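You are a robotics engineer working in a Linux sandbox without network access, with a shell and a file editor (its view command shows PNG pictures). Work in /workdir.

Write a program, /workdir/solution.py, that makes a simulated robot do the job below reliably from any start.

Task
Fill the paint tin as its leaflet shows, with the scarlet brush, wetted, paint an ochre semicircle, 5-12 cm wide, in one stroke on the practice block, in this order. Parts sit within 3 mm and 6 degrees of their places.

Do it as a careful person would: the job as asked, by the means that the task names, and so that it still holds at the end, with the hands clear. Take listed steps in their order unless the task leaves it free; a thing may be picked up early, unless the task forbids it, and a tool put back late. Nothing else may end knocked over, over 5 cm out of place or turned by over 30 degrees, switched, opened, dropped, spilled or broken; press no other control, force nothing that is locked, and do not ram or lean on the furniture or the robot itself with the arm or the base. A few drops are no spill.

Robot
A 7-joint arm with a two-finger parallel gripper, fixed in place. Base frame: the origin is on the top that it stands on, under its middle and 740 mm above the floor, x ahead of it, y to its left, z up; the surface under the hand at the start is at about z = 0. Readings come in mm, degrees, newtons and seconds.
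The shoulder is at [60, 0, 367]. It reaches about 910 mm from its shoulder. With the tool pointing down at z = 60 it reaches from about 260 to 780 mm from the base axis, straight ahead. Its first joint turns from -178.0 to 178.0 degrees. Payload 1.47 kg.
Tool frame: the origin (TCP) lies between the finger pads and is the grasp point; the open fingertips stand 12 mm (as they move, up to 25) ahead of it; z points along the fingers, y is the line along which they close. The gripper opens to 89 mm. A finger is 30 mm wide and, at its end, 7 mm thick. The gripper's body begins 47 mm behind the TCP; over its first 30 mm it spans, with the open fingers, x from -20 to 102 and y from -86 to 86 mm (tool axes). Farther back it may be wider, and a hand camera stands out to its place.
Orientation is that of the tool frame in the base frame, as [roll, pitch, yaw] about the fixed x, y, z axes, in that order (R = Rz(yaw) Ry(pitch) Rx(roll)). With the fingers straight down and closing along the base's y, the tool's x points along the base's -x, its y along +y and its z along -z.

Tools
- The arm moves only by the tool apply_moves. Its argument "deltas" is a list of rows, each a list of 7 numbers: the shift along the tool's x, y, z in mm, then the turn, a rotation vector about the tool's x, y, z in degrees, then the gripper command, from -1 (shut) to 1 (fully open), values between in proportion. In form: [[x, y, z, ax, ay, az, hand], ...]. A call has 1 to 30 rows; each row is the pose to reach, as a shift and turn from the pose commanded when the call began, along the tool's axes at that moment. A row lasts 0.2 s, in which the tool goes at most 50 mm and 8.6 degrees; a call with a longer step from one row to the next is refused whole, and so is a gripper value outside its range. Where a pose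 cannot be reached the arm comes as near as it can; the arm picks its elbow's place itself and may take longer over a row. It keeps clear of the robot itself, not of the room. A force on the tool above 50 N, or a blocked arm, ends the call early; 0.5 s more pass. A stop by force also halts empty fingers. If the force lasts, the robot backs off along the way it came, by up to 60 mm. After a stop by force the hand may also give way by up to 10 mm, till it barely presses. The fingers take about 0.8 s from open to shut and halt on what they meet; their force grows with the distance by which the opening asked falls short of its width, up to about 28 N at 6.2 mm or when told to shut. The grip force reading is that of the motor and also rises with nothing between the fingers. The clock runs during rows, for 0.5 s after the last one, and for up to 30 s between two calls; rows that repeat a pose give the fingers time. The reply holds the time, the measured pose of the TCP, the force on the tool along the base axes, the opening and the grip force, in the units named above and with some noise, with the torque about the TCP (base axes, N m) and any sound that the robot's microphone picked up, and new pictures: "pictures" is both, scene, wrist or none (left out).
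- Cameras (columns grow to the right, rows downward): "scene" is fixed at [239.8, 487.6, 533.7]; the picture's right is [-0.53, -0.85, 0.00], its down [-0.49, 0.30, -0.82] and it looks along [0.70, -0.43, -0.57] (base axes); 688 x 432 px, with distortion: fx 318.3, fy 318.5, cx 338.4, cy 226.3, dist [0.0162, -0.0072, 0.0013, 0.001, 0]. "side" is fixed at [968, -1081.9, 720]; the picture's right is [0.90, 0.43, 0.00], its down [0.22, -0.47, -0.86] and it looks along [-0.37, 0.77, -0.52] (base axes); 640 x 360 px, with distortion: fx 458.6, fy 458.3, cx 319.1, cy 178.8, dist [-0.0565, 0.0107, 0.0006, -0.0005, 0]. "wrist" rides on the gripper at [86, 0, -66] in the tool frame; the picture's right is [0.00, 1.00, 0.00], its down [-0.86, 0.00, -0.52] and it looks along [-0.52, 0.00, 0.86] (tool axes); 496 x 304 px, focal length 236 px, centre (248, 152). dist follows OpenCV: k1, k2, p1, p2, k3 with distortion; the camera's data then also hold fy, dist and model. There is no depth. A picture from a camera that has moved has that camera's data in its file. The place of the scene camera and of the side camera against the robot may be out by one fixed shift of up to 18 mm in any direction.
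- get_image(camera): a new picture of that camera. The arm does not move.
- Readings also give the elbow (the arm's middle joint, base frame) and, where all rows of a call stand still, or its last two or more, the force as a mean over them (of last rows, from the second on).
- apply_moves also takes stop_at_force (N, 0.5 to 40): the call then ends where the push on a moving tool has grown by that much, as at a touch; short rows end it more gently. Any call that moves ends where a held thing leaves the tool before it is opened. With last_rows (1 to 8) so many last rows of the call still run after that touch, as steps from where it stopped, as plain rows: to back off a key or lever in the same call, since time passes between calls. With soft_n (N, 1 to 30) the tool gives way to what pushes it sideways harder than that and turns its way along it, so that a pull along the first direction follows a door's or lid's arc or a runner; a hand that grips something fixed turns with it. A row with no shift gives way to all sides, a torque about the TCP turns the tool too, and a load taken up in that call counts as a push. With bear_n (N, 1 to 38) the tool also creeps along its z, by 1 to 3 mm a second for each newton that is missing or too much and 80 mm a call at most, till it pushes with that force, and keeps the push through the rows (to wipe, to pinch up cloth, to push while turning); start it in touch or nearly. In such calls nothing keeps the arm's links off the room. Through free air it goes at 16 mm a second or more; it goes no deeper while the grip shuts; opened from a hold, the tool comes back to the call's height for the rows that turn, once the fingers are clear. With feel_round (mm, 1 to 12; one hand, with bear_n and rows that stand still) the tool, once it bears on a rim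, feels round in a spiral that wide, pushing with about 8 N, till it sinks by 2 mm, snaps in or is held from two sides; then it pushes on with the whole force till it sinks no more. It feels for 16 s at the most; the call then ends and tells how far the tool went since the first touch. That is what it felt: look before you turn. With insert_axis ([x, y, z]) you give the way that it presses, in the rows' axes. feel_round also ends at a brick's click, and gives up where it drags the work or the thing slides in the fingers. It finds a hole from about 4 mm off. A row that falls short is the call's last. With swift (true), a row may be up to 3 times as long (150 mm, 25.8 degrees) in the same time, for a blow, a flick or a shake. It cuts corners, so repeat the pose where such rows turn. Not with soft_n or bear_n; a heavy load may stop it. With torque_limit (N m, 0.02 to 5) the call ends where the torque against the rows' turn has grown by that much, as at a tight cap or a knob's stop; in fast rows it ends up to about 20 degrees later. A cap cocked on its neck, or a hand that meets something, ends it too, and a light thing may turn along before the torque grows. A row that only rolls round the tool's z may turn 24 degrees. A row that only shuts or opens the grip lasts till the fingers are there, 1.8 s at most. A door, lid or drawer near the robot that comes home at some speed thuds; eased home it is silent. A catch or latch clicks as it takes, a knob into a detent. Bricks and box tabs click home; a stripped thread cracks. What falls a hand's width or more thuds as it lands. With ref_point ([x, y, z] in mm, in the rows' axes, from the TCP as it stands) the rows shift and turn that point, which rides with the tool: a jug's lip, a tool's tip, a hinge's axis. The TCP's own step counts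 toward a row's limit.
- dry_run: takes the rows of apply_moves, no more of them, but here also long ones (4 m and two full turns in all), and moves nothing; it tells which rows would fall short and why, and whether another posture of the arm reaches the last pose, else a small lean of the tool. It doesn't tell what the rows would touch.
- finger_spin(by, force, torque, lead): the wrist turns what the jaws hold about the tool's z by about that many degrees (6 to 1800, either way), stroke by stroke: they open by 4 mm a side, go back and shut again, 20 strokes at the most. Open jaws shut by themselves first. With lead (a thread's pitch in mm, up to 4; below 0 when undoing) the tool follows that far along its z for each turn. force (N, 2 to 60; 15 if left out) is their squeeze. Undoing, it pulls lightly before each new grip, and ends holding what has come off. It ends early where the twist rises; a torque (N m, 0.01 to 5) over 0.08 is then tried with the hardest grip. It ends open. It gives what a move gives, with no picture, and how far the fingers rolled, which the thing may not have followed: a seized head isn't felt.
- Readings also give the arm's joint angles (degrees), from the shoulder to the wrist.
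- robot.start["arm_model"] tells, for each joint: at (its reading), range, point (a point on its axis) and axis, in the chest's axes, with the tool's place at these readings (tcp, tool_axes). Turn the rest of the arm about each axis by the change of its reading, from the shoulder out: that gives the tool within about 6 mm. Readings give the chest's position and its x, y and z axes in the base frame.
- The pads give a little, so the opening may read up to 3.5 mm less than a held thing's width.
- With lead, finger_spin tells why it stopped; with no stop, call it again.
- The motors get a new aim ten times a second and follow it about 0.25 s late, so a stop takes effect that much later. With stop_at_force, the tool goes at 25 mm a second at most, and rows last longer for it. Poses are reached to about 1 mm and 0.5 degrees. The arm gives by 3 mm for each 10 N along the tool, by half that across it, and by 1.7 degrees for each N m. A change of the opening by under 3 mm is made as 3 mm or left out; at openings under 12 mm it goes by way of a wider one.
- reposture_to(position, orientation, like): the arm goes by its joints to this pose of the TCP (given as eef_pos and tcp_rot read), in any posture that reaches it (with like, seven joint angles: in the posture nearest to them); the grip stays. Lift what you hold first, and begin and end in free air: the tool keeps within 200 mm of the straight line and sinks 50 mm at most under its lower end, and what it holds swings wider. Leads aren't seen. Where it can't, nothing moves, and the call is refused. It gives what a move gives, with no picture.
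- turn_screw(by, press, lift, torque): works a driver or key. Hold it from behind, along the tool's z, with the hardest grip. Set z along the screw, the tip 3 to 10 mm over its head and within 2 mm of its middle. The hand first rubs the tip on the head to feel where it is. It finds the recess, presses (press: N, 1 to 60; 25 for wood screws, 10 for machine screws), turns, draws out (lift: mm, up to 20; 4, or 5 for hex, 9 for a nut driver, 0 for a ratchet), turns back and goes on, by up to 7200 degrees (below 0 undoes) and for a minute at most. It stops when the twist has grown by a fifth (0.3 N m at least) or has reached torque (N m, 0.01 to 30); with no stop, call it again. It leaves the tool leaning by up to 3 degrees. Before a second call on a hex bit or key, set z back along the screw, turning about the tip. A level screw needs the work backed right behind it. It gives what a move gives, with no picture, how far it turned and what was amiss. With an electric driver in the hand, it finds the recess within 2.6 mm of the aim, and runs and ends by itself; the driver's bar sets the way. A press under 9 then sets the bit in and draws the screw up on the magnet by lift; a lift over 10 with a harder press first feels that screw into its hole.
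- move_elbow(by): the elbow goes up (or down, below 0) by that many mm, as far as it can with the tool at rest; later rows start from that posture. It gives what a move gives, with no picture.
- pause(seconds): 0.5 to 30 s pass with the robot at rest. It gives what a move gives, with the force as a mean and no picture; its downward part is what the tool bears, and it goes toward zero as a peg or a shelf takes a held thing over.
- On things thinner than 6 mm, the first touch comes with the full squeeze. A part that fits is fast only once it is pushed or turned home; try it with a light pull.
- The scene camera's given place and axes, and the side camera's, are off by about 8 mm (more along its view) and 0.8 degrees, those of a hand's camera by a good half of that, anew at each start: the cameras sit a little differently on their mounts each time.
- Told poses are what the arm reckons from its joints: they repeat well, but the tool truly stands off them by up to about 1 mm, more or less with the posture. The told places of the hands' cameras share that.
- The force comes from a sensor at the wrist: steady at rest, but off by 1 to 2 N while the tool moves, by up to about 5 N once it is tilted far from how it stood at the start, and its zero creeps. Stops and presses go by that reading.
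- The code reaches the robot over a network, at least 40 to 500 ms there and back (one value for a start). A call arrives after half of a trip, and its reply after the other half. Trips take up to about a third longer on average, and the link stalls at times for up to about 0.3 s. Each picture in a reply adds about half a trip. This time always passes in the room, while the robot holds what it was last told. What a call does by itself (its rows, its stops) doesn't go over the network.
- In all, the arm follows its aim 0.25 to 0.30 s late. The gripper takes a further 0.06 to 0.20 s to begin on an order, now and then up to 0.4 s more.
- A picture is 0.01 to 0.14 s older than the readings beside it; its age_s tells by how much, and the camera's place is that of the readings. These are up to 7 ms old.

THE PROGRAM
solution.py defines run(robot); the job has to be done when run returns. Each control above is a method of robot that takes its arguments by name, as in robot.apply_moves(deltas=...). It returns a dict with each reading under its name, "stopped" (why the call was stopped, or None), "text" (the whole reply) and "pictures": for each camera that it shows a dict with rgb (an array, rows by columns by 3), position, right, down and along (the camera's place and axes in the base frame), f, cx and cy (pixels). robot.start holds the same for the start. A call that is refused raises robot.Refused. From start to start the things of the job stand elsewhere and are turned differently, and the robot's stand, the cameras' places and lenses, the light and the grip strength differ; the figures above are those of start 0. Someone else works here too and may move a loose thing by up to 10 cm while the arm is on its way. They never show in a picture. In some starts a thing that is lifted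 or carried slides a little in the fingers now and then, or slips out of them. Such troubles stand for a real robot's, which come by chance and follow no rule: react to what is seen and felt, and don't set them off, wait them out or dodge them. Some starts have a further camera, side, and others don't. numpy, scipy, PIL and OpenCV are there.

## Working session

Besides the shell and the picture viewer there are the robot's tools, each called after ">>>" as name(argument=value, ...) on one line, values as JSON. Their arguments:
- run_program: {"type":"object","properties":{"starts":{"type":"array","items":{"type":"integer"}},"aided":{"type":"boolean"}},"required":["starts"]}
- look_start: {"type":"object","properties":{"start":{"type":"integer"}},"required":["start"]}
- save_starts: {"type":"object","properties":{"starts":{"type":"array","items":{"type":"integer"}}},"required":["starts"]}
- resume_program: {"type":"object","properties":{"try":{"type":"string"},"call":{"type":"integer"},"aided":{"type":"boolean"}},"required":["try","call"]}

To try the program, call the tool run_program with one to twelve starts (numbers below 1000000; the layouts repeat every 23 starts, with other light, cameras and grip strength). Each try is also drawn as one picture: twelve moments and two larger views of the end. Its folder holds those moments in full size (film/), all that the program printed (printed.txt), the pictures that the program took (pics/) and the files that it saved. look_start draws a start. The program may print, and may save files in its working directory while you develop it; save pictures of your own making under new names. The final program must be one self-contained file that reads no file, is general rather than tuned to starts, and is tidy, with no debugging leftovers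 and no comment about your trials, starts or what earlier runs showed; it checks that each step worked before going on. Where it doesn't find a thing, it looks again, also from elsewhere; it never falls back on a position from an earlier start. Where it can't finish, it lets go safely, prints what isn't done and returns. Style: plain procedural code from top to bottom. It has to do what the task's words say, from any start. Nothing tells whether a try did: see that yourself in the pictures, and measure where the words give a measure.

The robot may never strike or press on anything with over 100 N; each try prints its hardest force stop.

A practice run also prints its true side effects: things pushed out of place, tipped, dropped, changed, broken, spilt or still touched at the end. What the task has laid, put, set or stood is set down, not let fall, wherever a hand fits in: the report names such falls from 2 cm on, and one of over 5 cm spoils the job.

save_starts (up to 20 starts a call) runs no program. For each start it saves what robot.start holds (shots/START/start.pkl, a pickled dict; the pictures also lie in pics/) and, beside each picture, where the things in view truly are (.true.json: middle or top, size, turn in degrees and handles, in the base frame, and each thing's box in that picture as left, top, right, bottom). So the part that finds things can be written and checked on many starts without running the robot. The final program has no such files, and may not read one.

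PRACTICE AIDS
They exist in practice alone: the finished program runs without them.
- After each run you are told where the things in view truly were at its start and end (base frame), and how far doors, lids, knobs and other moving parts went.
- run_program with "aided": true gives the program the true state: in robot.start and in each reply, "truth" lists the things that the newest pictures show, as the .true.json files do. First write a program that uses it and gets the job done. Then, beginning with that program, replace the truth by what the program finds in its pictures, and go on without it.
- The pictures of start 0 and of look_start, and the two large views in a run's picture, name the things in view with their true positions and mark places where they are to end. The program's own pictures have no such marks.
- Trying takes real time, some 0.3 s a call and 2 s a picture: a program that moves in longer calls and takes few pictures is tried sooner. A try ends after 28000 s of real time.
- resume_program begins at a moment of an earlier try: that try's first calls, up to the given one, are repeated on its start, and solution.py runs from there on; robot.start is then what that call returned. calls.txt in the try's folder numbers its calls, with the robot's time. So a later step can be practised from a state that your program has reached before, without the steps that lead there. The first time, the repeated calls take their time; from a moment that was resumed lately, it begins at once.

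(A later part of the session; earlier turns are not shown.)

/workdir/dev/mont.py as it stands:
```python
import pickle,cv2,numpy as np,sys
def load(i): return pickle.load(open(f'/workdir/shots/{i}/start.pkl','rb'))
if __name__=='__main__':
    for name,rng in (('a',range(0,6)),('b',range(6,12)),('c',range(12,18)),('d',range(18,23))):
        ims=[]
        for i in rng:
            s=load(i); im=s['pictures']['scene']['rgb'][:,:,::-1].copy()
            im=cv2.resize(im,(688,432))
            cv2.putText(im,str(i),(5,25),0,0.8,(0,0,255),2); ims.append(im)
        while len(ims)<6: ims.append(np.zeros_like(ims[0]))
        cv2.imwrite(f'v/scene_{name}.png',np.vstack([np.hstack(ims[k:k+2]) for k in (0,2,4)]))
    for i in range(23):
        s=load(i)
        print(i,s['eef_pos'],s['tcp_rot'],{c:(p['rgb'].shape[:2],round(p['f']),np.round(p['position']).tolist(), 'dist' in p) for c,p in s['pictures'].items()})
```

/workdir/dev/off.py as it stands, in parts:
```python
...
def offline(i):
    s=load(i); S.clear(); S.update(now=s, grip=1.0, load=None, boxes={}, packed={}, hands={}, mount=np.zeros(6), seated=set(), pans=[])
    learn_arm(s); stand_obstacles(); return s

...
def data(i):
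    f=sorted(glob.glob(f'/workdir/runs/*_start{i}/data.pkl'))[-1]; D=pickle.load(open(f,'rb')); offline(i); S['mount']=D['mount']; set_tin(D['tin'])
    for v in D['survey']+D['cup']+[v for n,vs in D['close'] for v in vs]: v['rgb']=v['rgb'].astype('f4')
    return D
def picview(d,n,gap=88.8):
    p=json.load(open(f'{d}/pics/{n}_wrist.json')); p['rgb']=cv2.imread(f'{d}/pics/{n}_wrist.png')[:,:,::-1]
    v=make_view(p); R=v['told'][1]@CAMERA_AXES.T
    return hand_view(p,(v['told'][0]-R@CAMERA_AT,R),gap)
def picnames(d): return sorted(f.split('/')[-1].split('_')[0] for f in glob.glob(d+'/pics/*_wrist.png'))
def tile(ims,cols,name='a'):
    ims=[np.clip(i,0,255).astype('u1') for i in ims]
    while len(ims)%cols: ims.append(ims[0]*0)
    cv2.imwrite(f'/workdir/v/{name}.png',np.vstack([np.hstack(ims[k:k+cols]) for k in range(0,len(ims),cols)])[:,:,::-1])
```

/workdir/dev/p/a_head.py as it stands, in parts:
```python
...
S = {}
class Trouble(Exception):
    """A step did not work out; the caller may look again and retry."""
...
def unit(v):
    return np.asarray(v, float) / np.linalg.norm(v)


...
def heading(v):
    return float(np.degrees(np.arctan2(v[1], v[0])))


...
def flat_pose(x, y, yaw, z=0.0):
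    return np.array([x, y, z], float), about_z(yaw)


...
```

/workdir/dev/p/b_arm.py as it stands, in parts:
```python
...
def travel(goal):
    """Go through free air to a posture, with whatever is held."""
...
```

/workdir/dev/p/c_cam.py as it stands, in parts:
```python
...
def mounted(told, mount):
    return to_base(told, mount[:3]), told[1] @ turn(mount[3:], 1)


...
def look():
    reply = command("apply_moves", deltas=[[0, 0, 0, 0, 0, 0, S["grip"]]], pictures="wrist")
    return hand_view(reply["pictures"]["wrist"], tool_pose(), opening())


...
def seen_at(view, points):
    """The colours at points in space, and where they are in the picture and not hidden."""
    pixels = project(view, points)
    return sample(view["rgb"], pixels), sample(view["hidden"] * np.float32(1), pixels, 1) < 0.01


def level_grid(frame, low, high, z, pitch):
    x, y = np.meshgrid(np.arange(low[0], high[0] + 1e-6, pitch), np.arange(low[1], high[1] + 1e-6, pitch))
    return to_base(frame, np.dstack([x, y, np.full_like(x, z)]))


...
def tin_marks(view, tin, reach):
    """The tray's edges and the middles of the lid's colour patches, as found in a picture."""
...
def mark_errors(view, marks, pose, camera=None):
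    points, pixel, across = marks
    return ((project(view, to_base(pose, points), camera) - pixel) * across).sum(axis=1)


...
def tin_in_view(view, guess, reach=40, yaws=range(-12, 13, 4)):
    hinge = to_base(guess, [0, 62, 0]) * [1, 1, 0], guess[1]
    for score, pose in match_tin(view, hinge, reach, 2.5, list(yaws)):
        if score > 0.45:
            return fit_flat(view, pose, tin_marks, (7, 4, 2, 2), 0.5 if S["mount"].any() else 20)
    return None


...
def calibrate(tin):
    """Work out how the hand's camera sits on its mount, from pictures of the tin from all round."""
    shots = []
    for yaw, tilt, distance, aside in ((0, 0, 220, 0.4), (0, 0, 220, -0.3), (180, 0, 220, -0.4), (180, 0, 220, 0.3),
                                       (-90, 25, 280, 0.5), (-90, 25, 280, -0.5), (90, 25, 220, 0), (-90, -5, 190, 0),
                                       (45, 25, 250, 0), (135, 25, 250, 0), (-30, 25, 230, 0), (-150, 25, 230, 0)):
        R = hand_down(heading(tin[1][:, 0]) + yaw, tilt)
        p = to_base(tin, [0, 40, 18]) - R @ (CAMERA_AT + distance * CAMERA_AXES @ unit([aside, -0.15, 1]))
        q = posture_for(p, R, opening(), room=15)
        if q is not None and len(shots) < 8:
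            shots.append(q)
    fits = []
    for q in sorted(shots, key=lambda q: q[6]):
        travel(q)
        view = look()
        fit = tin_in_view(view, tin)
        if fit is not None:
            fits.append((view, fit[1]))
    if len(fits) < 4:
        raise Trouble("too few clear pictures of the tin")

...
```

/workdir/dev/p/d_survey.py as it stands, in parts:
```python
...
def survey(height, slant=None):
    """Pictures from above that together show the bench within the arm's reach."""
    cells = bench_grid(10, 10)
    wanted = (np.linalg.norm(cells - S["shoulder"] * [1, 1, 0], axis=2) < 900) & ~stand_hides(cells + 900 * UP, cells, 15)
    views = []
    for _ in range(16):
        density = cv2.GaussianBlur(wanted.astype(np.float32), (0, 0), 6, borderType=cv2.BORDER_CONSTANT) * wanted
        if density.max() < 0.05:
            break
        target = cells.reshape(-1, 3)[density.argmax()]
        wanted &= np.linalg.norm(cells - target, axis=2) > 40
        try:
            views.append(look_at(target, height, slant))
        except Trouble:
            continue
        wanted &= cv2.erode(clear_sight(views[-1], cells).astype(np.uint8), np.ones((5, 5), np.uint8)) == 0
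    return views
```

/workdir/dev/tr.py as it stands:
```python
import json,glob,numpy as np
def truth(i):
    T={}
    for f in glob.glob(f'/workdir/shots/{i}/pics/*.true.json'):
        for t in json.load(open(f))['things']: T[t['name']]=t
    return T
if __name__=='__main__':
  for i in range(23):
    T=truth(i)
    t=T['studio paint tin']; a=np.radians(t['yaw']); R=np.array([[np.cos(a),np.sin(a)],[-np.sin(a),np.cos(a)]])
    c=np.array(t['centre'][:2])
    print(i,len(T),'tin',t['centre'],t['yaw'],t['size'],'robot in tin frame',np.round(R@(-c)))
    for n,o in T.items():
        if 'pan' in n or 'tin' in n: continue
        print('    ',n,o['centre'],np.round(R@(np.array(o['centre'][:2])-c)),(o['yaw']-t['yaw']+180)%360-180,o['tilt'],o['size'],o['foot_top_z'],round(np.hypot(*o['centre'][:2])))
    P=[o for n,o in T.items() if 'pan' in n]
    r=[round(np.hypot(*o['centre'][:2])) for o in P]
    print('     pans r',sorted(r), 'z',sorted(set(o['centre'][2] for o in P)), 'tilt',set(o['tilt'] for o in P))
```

View /workdir/v/a.png

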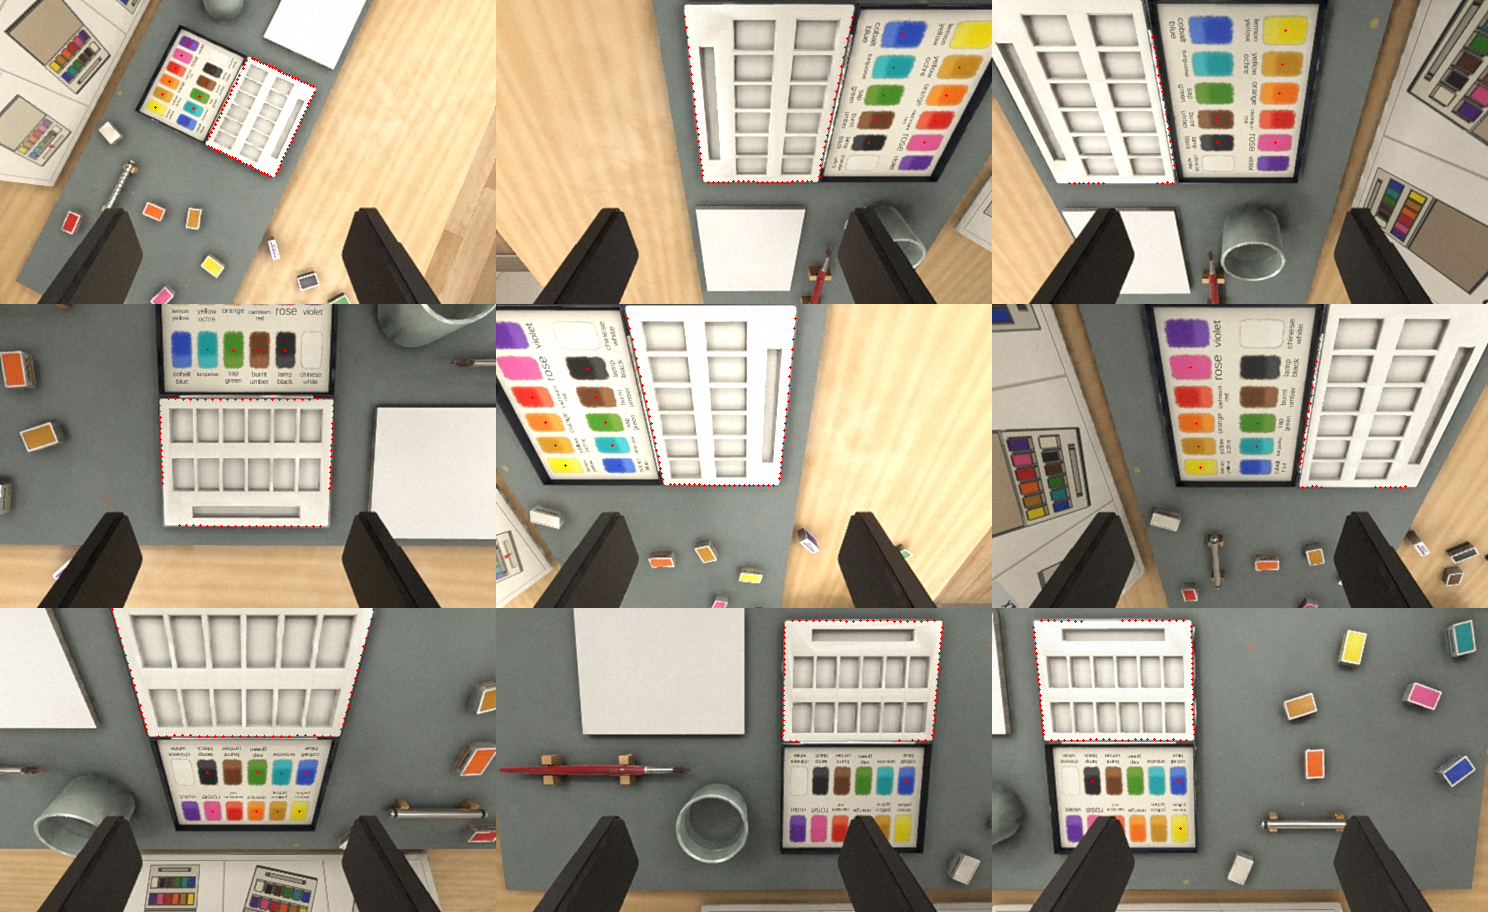

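```bash
cd /workdir && python3 - <<'EOF'
p='dev/p/c_cam.py'; s=open(p).read()
a=s.index("    fits = []\n    for q in sorted(shots")
s=s[:a]+'''    views = []
    for q in sorted(shots, key=lambda q: q[6]):
        travel(q)
        views.append(look())
    return fit_mount(views, tin)


def fit_mount(views, tin):
    def errors(x):
        seen = [mark_errors(view, marks, flat_pose(*x[6:]), mounted(view["told"], x[:6])) for view, marks in fits]
        return np.concatenate(seen + [x[:3] / 10, x[3:6], x[9:] * 2])

    fits = [(view, fit[1]) for view in views for fit in [tin_in_view(view, tin)] if fit is not None]
    if len(fits) < 4:
        raise Trouble("too few clear pictures of the tin")
    x = np.array([0] * 6 + [*tin[0][:2], heading(tin[1][:, 0]), 0])
    for _ in range(3):
        x = least_squares(errors, x, loss="cauchy", f_scale=0.5).x
        fits = [(view, tin_marks({**view, "pose": mounted(view["told"], x[:6])}, flat_pose(*x[6:]), 2))
                for view in views]
    if np.median(np.abs(errors(x))) > 0.5:
        raise Trouble("the pictures of the tin do not agree")
    S["mount"] = x[:6]
    return flat_pose(*x[6:])


'''
s=s.replace('''((0, 0, 220, 0.4), (0, 0, 220, -0.3), (180, 0, 220, -0.4), (180, 0, 220, 0.3),''','''((0, 0, 230, 0.45), (0, 0, 230, 0), (180, 0, 230, -0.45), (180, 0, 230, 0),''').replace("unit([aside, -0.15, 1])","unit([aside, -0.1, 1])")
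open(p,'w').write(s)
EOF
cat > dev/t1.py <<'EOF'
exec(open('dev/off.py').read())
for i in (12,4,6,14,16,18,20,22):
    offline(i); d=f'runs/012_start{i}'; t=truth(i)['studio paint tin']
    tin=flat_pose(*t['centre'][:2],t['yaw']); vs=[picview(d,n) for n in picnames(d)[2:10]]
    tin=fit_mount(vs,tin); print(i,tin[0]-[*t['centre'][:2],0],round(heading(tin[1][:,0])-t['yaw'],2),S['mount'])
ims=[]
for i in (4,18,20):
    D=data(i); C=dict(D['close']); ims+=[C['travel brush tube'][0]['rgb'],C['scarlet brush'][0]['rgb'],D['cup'][0]['rgb']]
tile([cv2.resize(i,None,fx=1.3,fy=1.3,interpolation=cv2.INTER_CUBIC) for i in ims],3)
EOF
python3 dev/t1.py
```

```text
12 [ 0.22 -0.81 -0.71] 0.16 [ 2.56 -0.61 12.25 -0.21  0.07 -0.1 ]
4 [ 0.06 -0.08 -0.48] 0.23 [-0.62  4.66  8.54  0.22  0.   -0.3 ]
6 [-0.7  -0.07 -0.48] 0.0 [ 7.32  0.34  2.02 -0.28  0.09 -0.39]
14 [-1.11  1.03 -0.3 ] -0.02 [-0.31  4.7  -0.2  -0.04 -0.35 -0.61]
16 [-0.33  0.81 -0.16] 0.02 [ 0.39 -1.67  5.09  0.21  0.13 -0.03]
18 [ 1.76  0.16 -0.22] 0.0 [-1.   -4.24 -2.19  0.18 -0.06  0.27]
20 [-1.01  0.27  0.2 ] -0.11 [2.38 3.55 3.25 0.25 0.02 0.28]
22 [ 0.91  0.15 -0.61] 0.08 [ 2.   -3.5   1.76 -0.62 -0.4   0.16]
```

View /workdir/v/a.png

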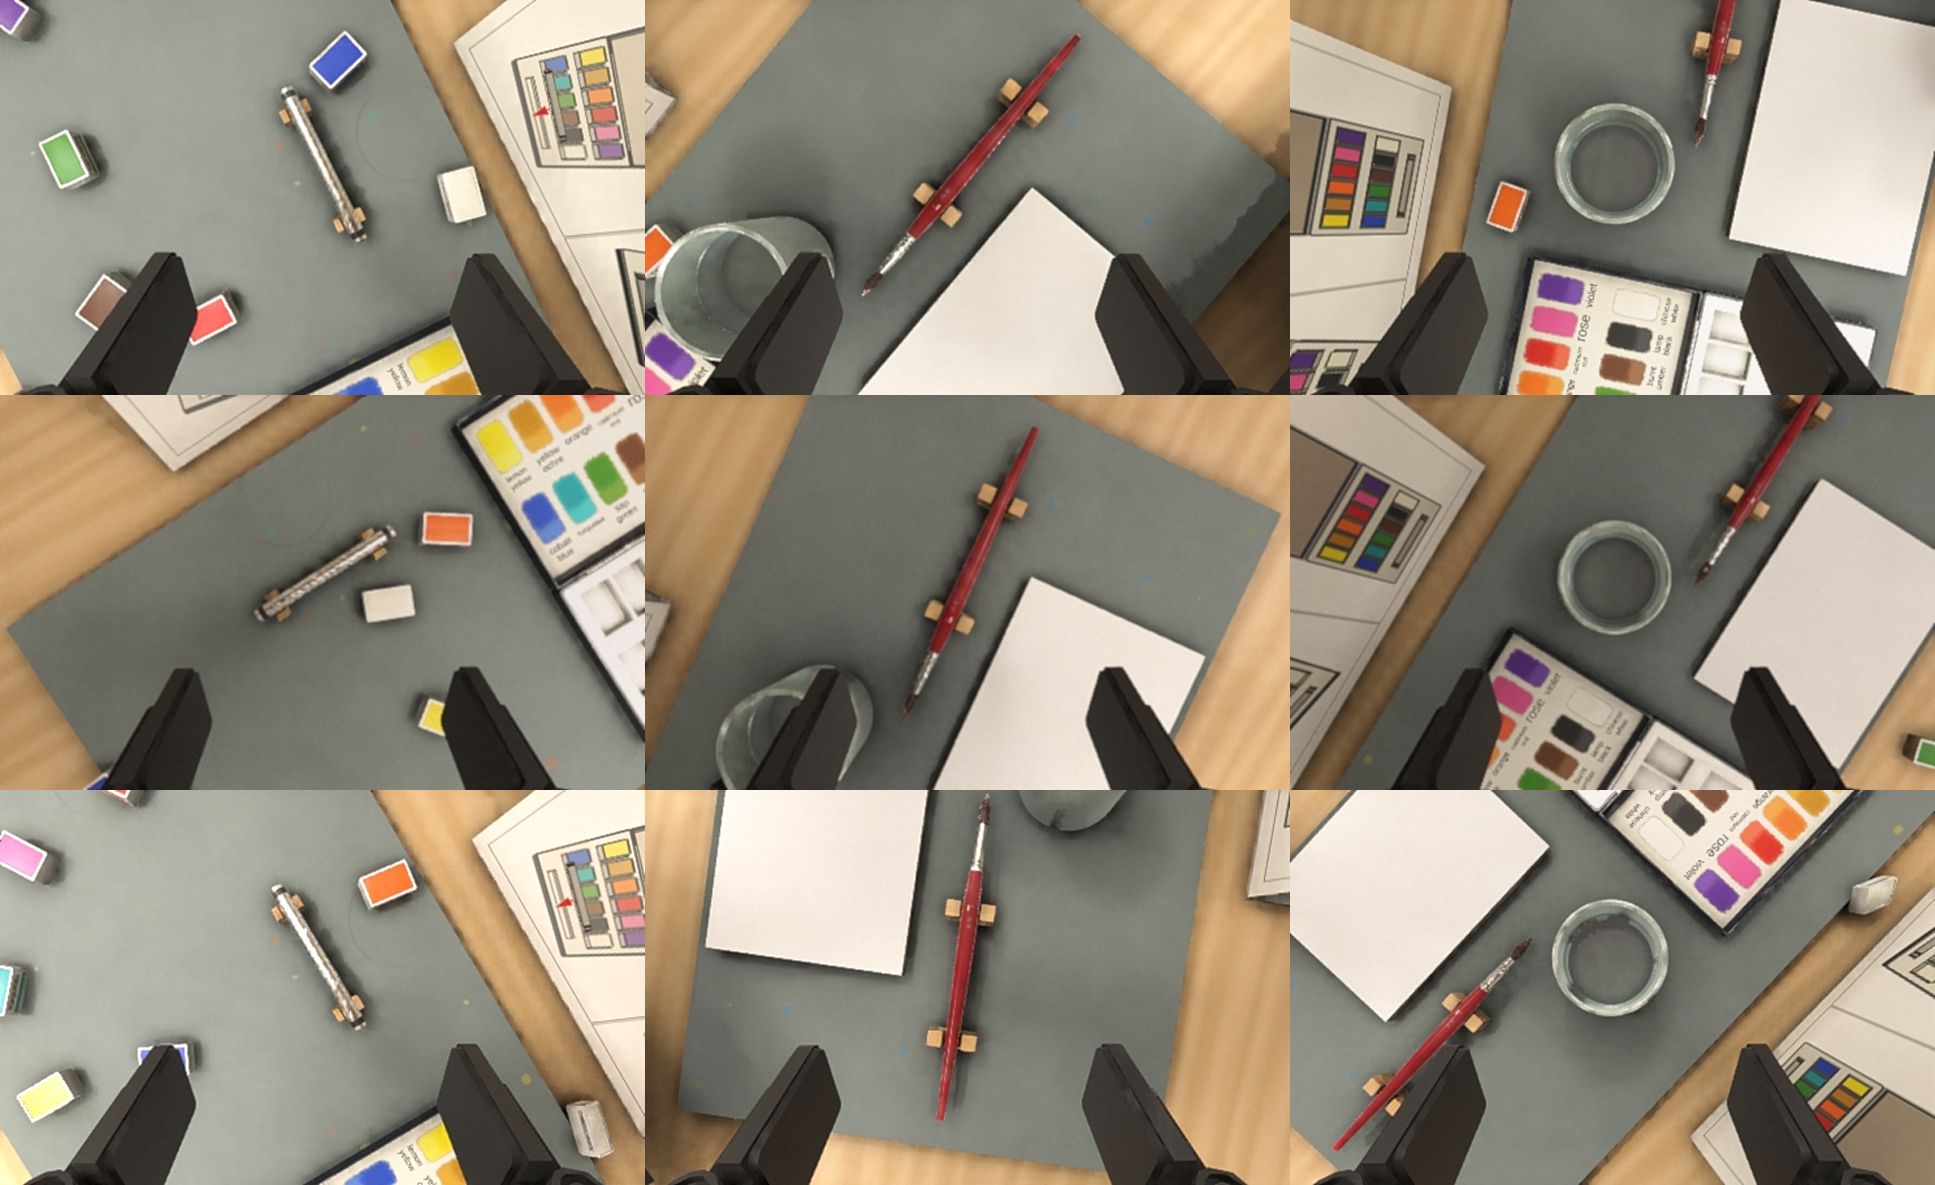

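```bash
cd /workdir && cat > dev/t5.py <<'EOF'
exec(open('dev/off.py').read())
A=[];B=[];Cc=[]
for i in (4,6,14,16,18,20,22):
    D=data(i); C=dict(D['close']); tin=S['tin']
    G=level_grid(tin,(-260,135),(-140,165),24,.25); A.append(seen_at(C['travel brush tube'][0],G)[0][::-1])
    G=level_grid(tin,(160,75),(390,105),27,.25); B.append(seen_at(C['scarlet brush'][0],G)[0][::-1])
    G=level_grid(tin,(100,90),(200,190),62,.5); Cc.append(seen_at(D['cup'][0],G)[0][::-1])
im=np.hstack([np.vstack(A),np.vstack(B)]); c=np.hstack(Cc)[:,:im.shape[1]]; c=np.pad(c,((0,0),(0,im.shape[1]-c.shape[1]),(0,0)))
im=np.vstack([im,c]).copy()
for x in list(range(40,481,40))+list(range(481+60,1400,40)): cv2.line(im,(x,0),(x,8),(255,255,0),1)
tile([im],1)
EOF
python3 dev/t5.py
```

```text
(no output)
```

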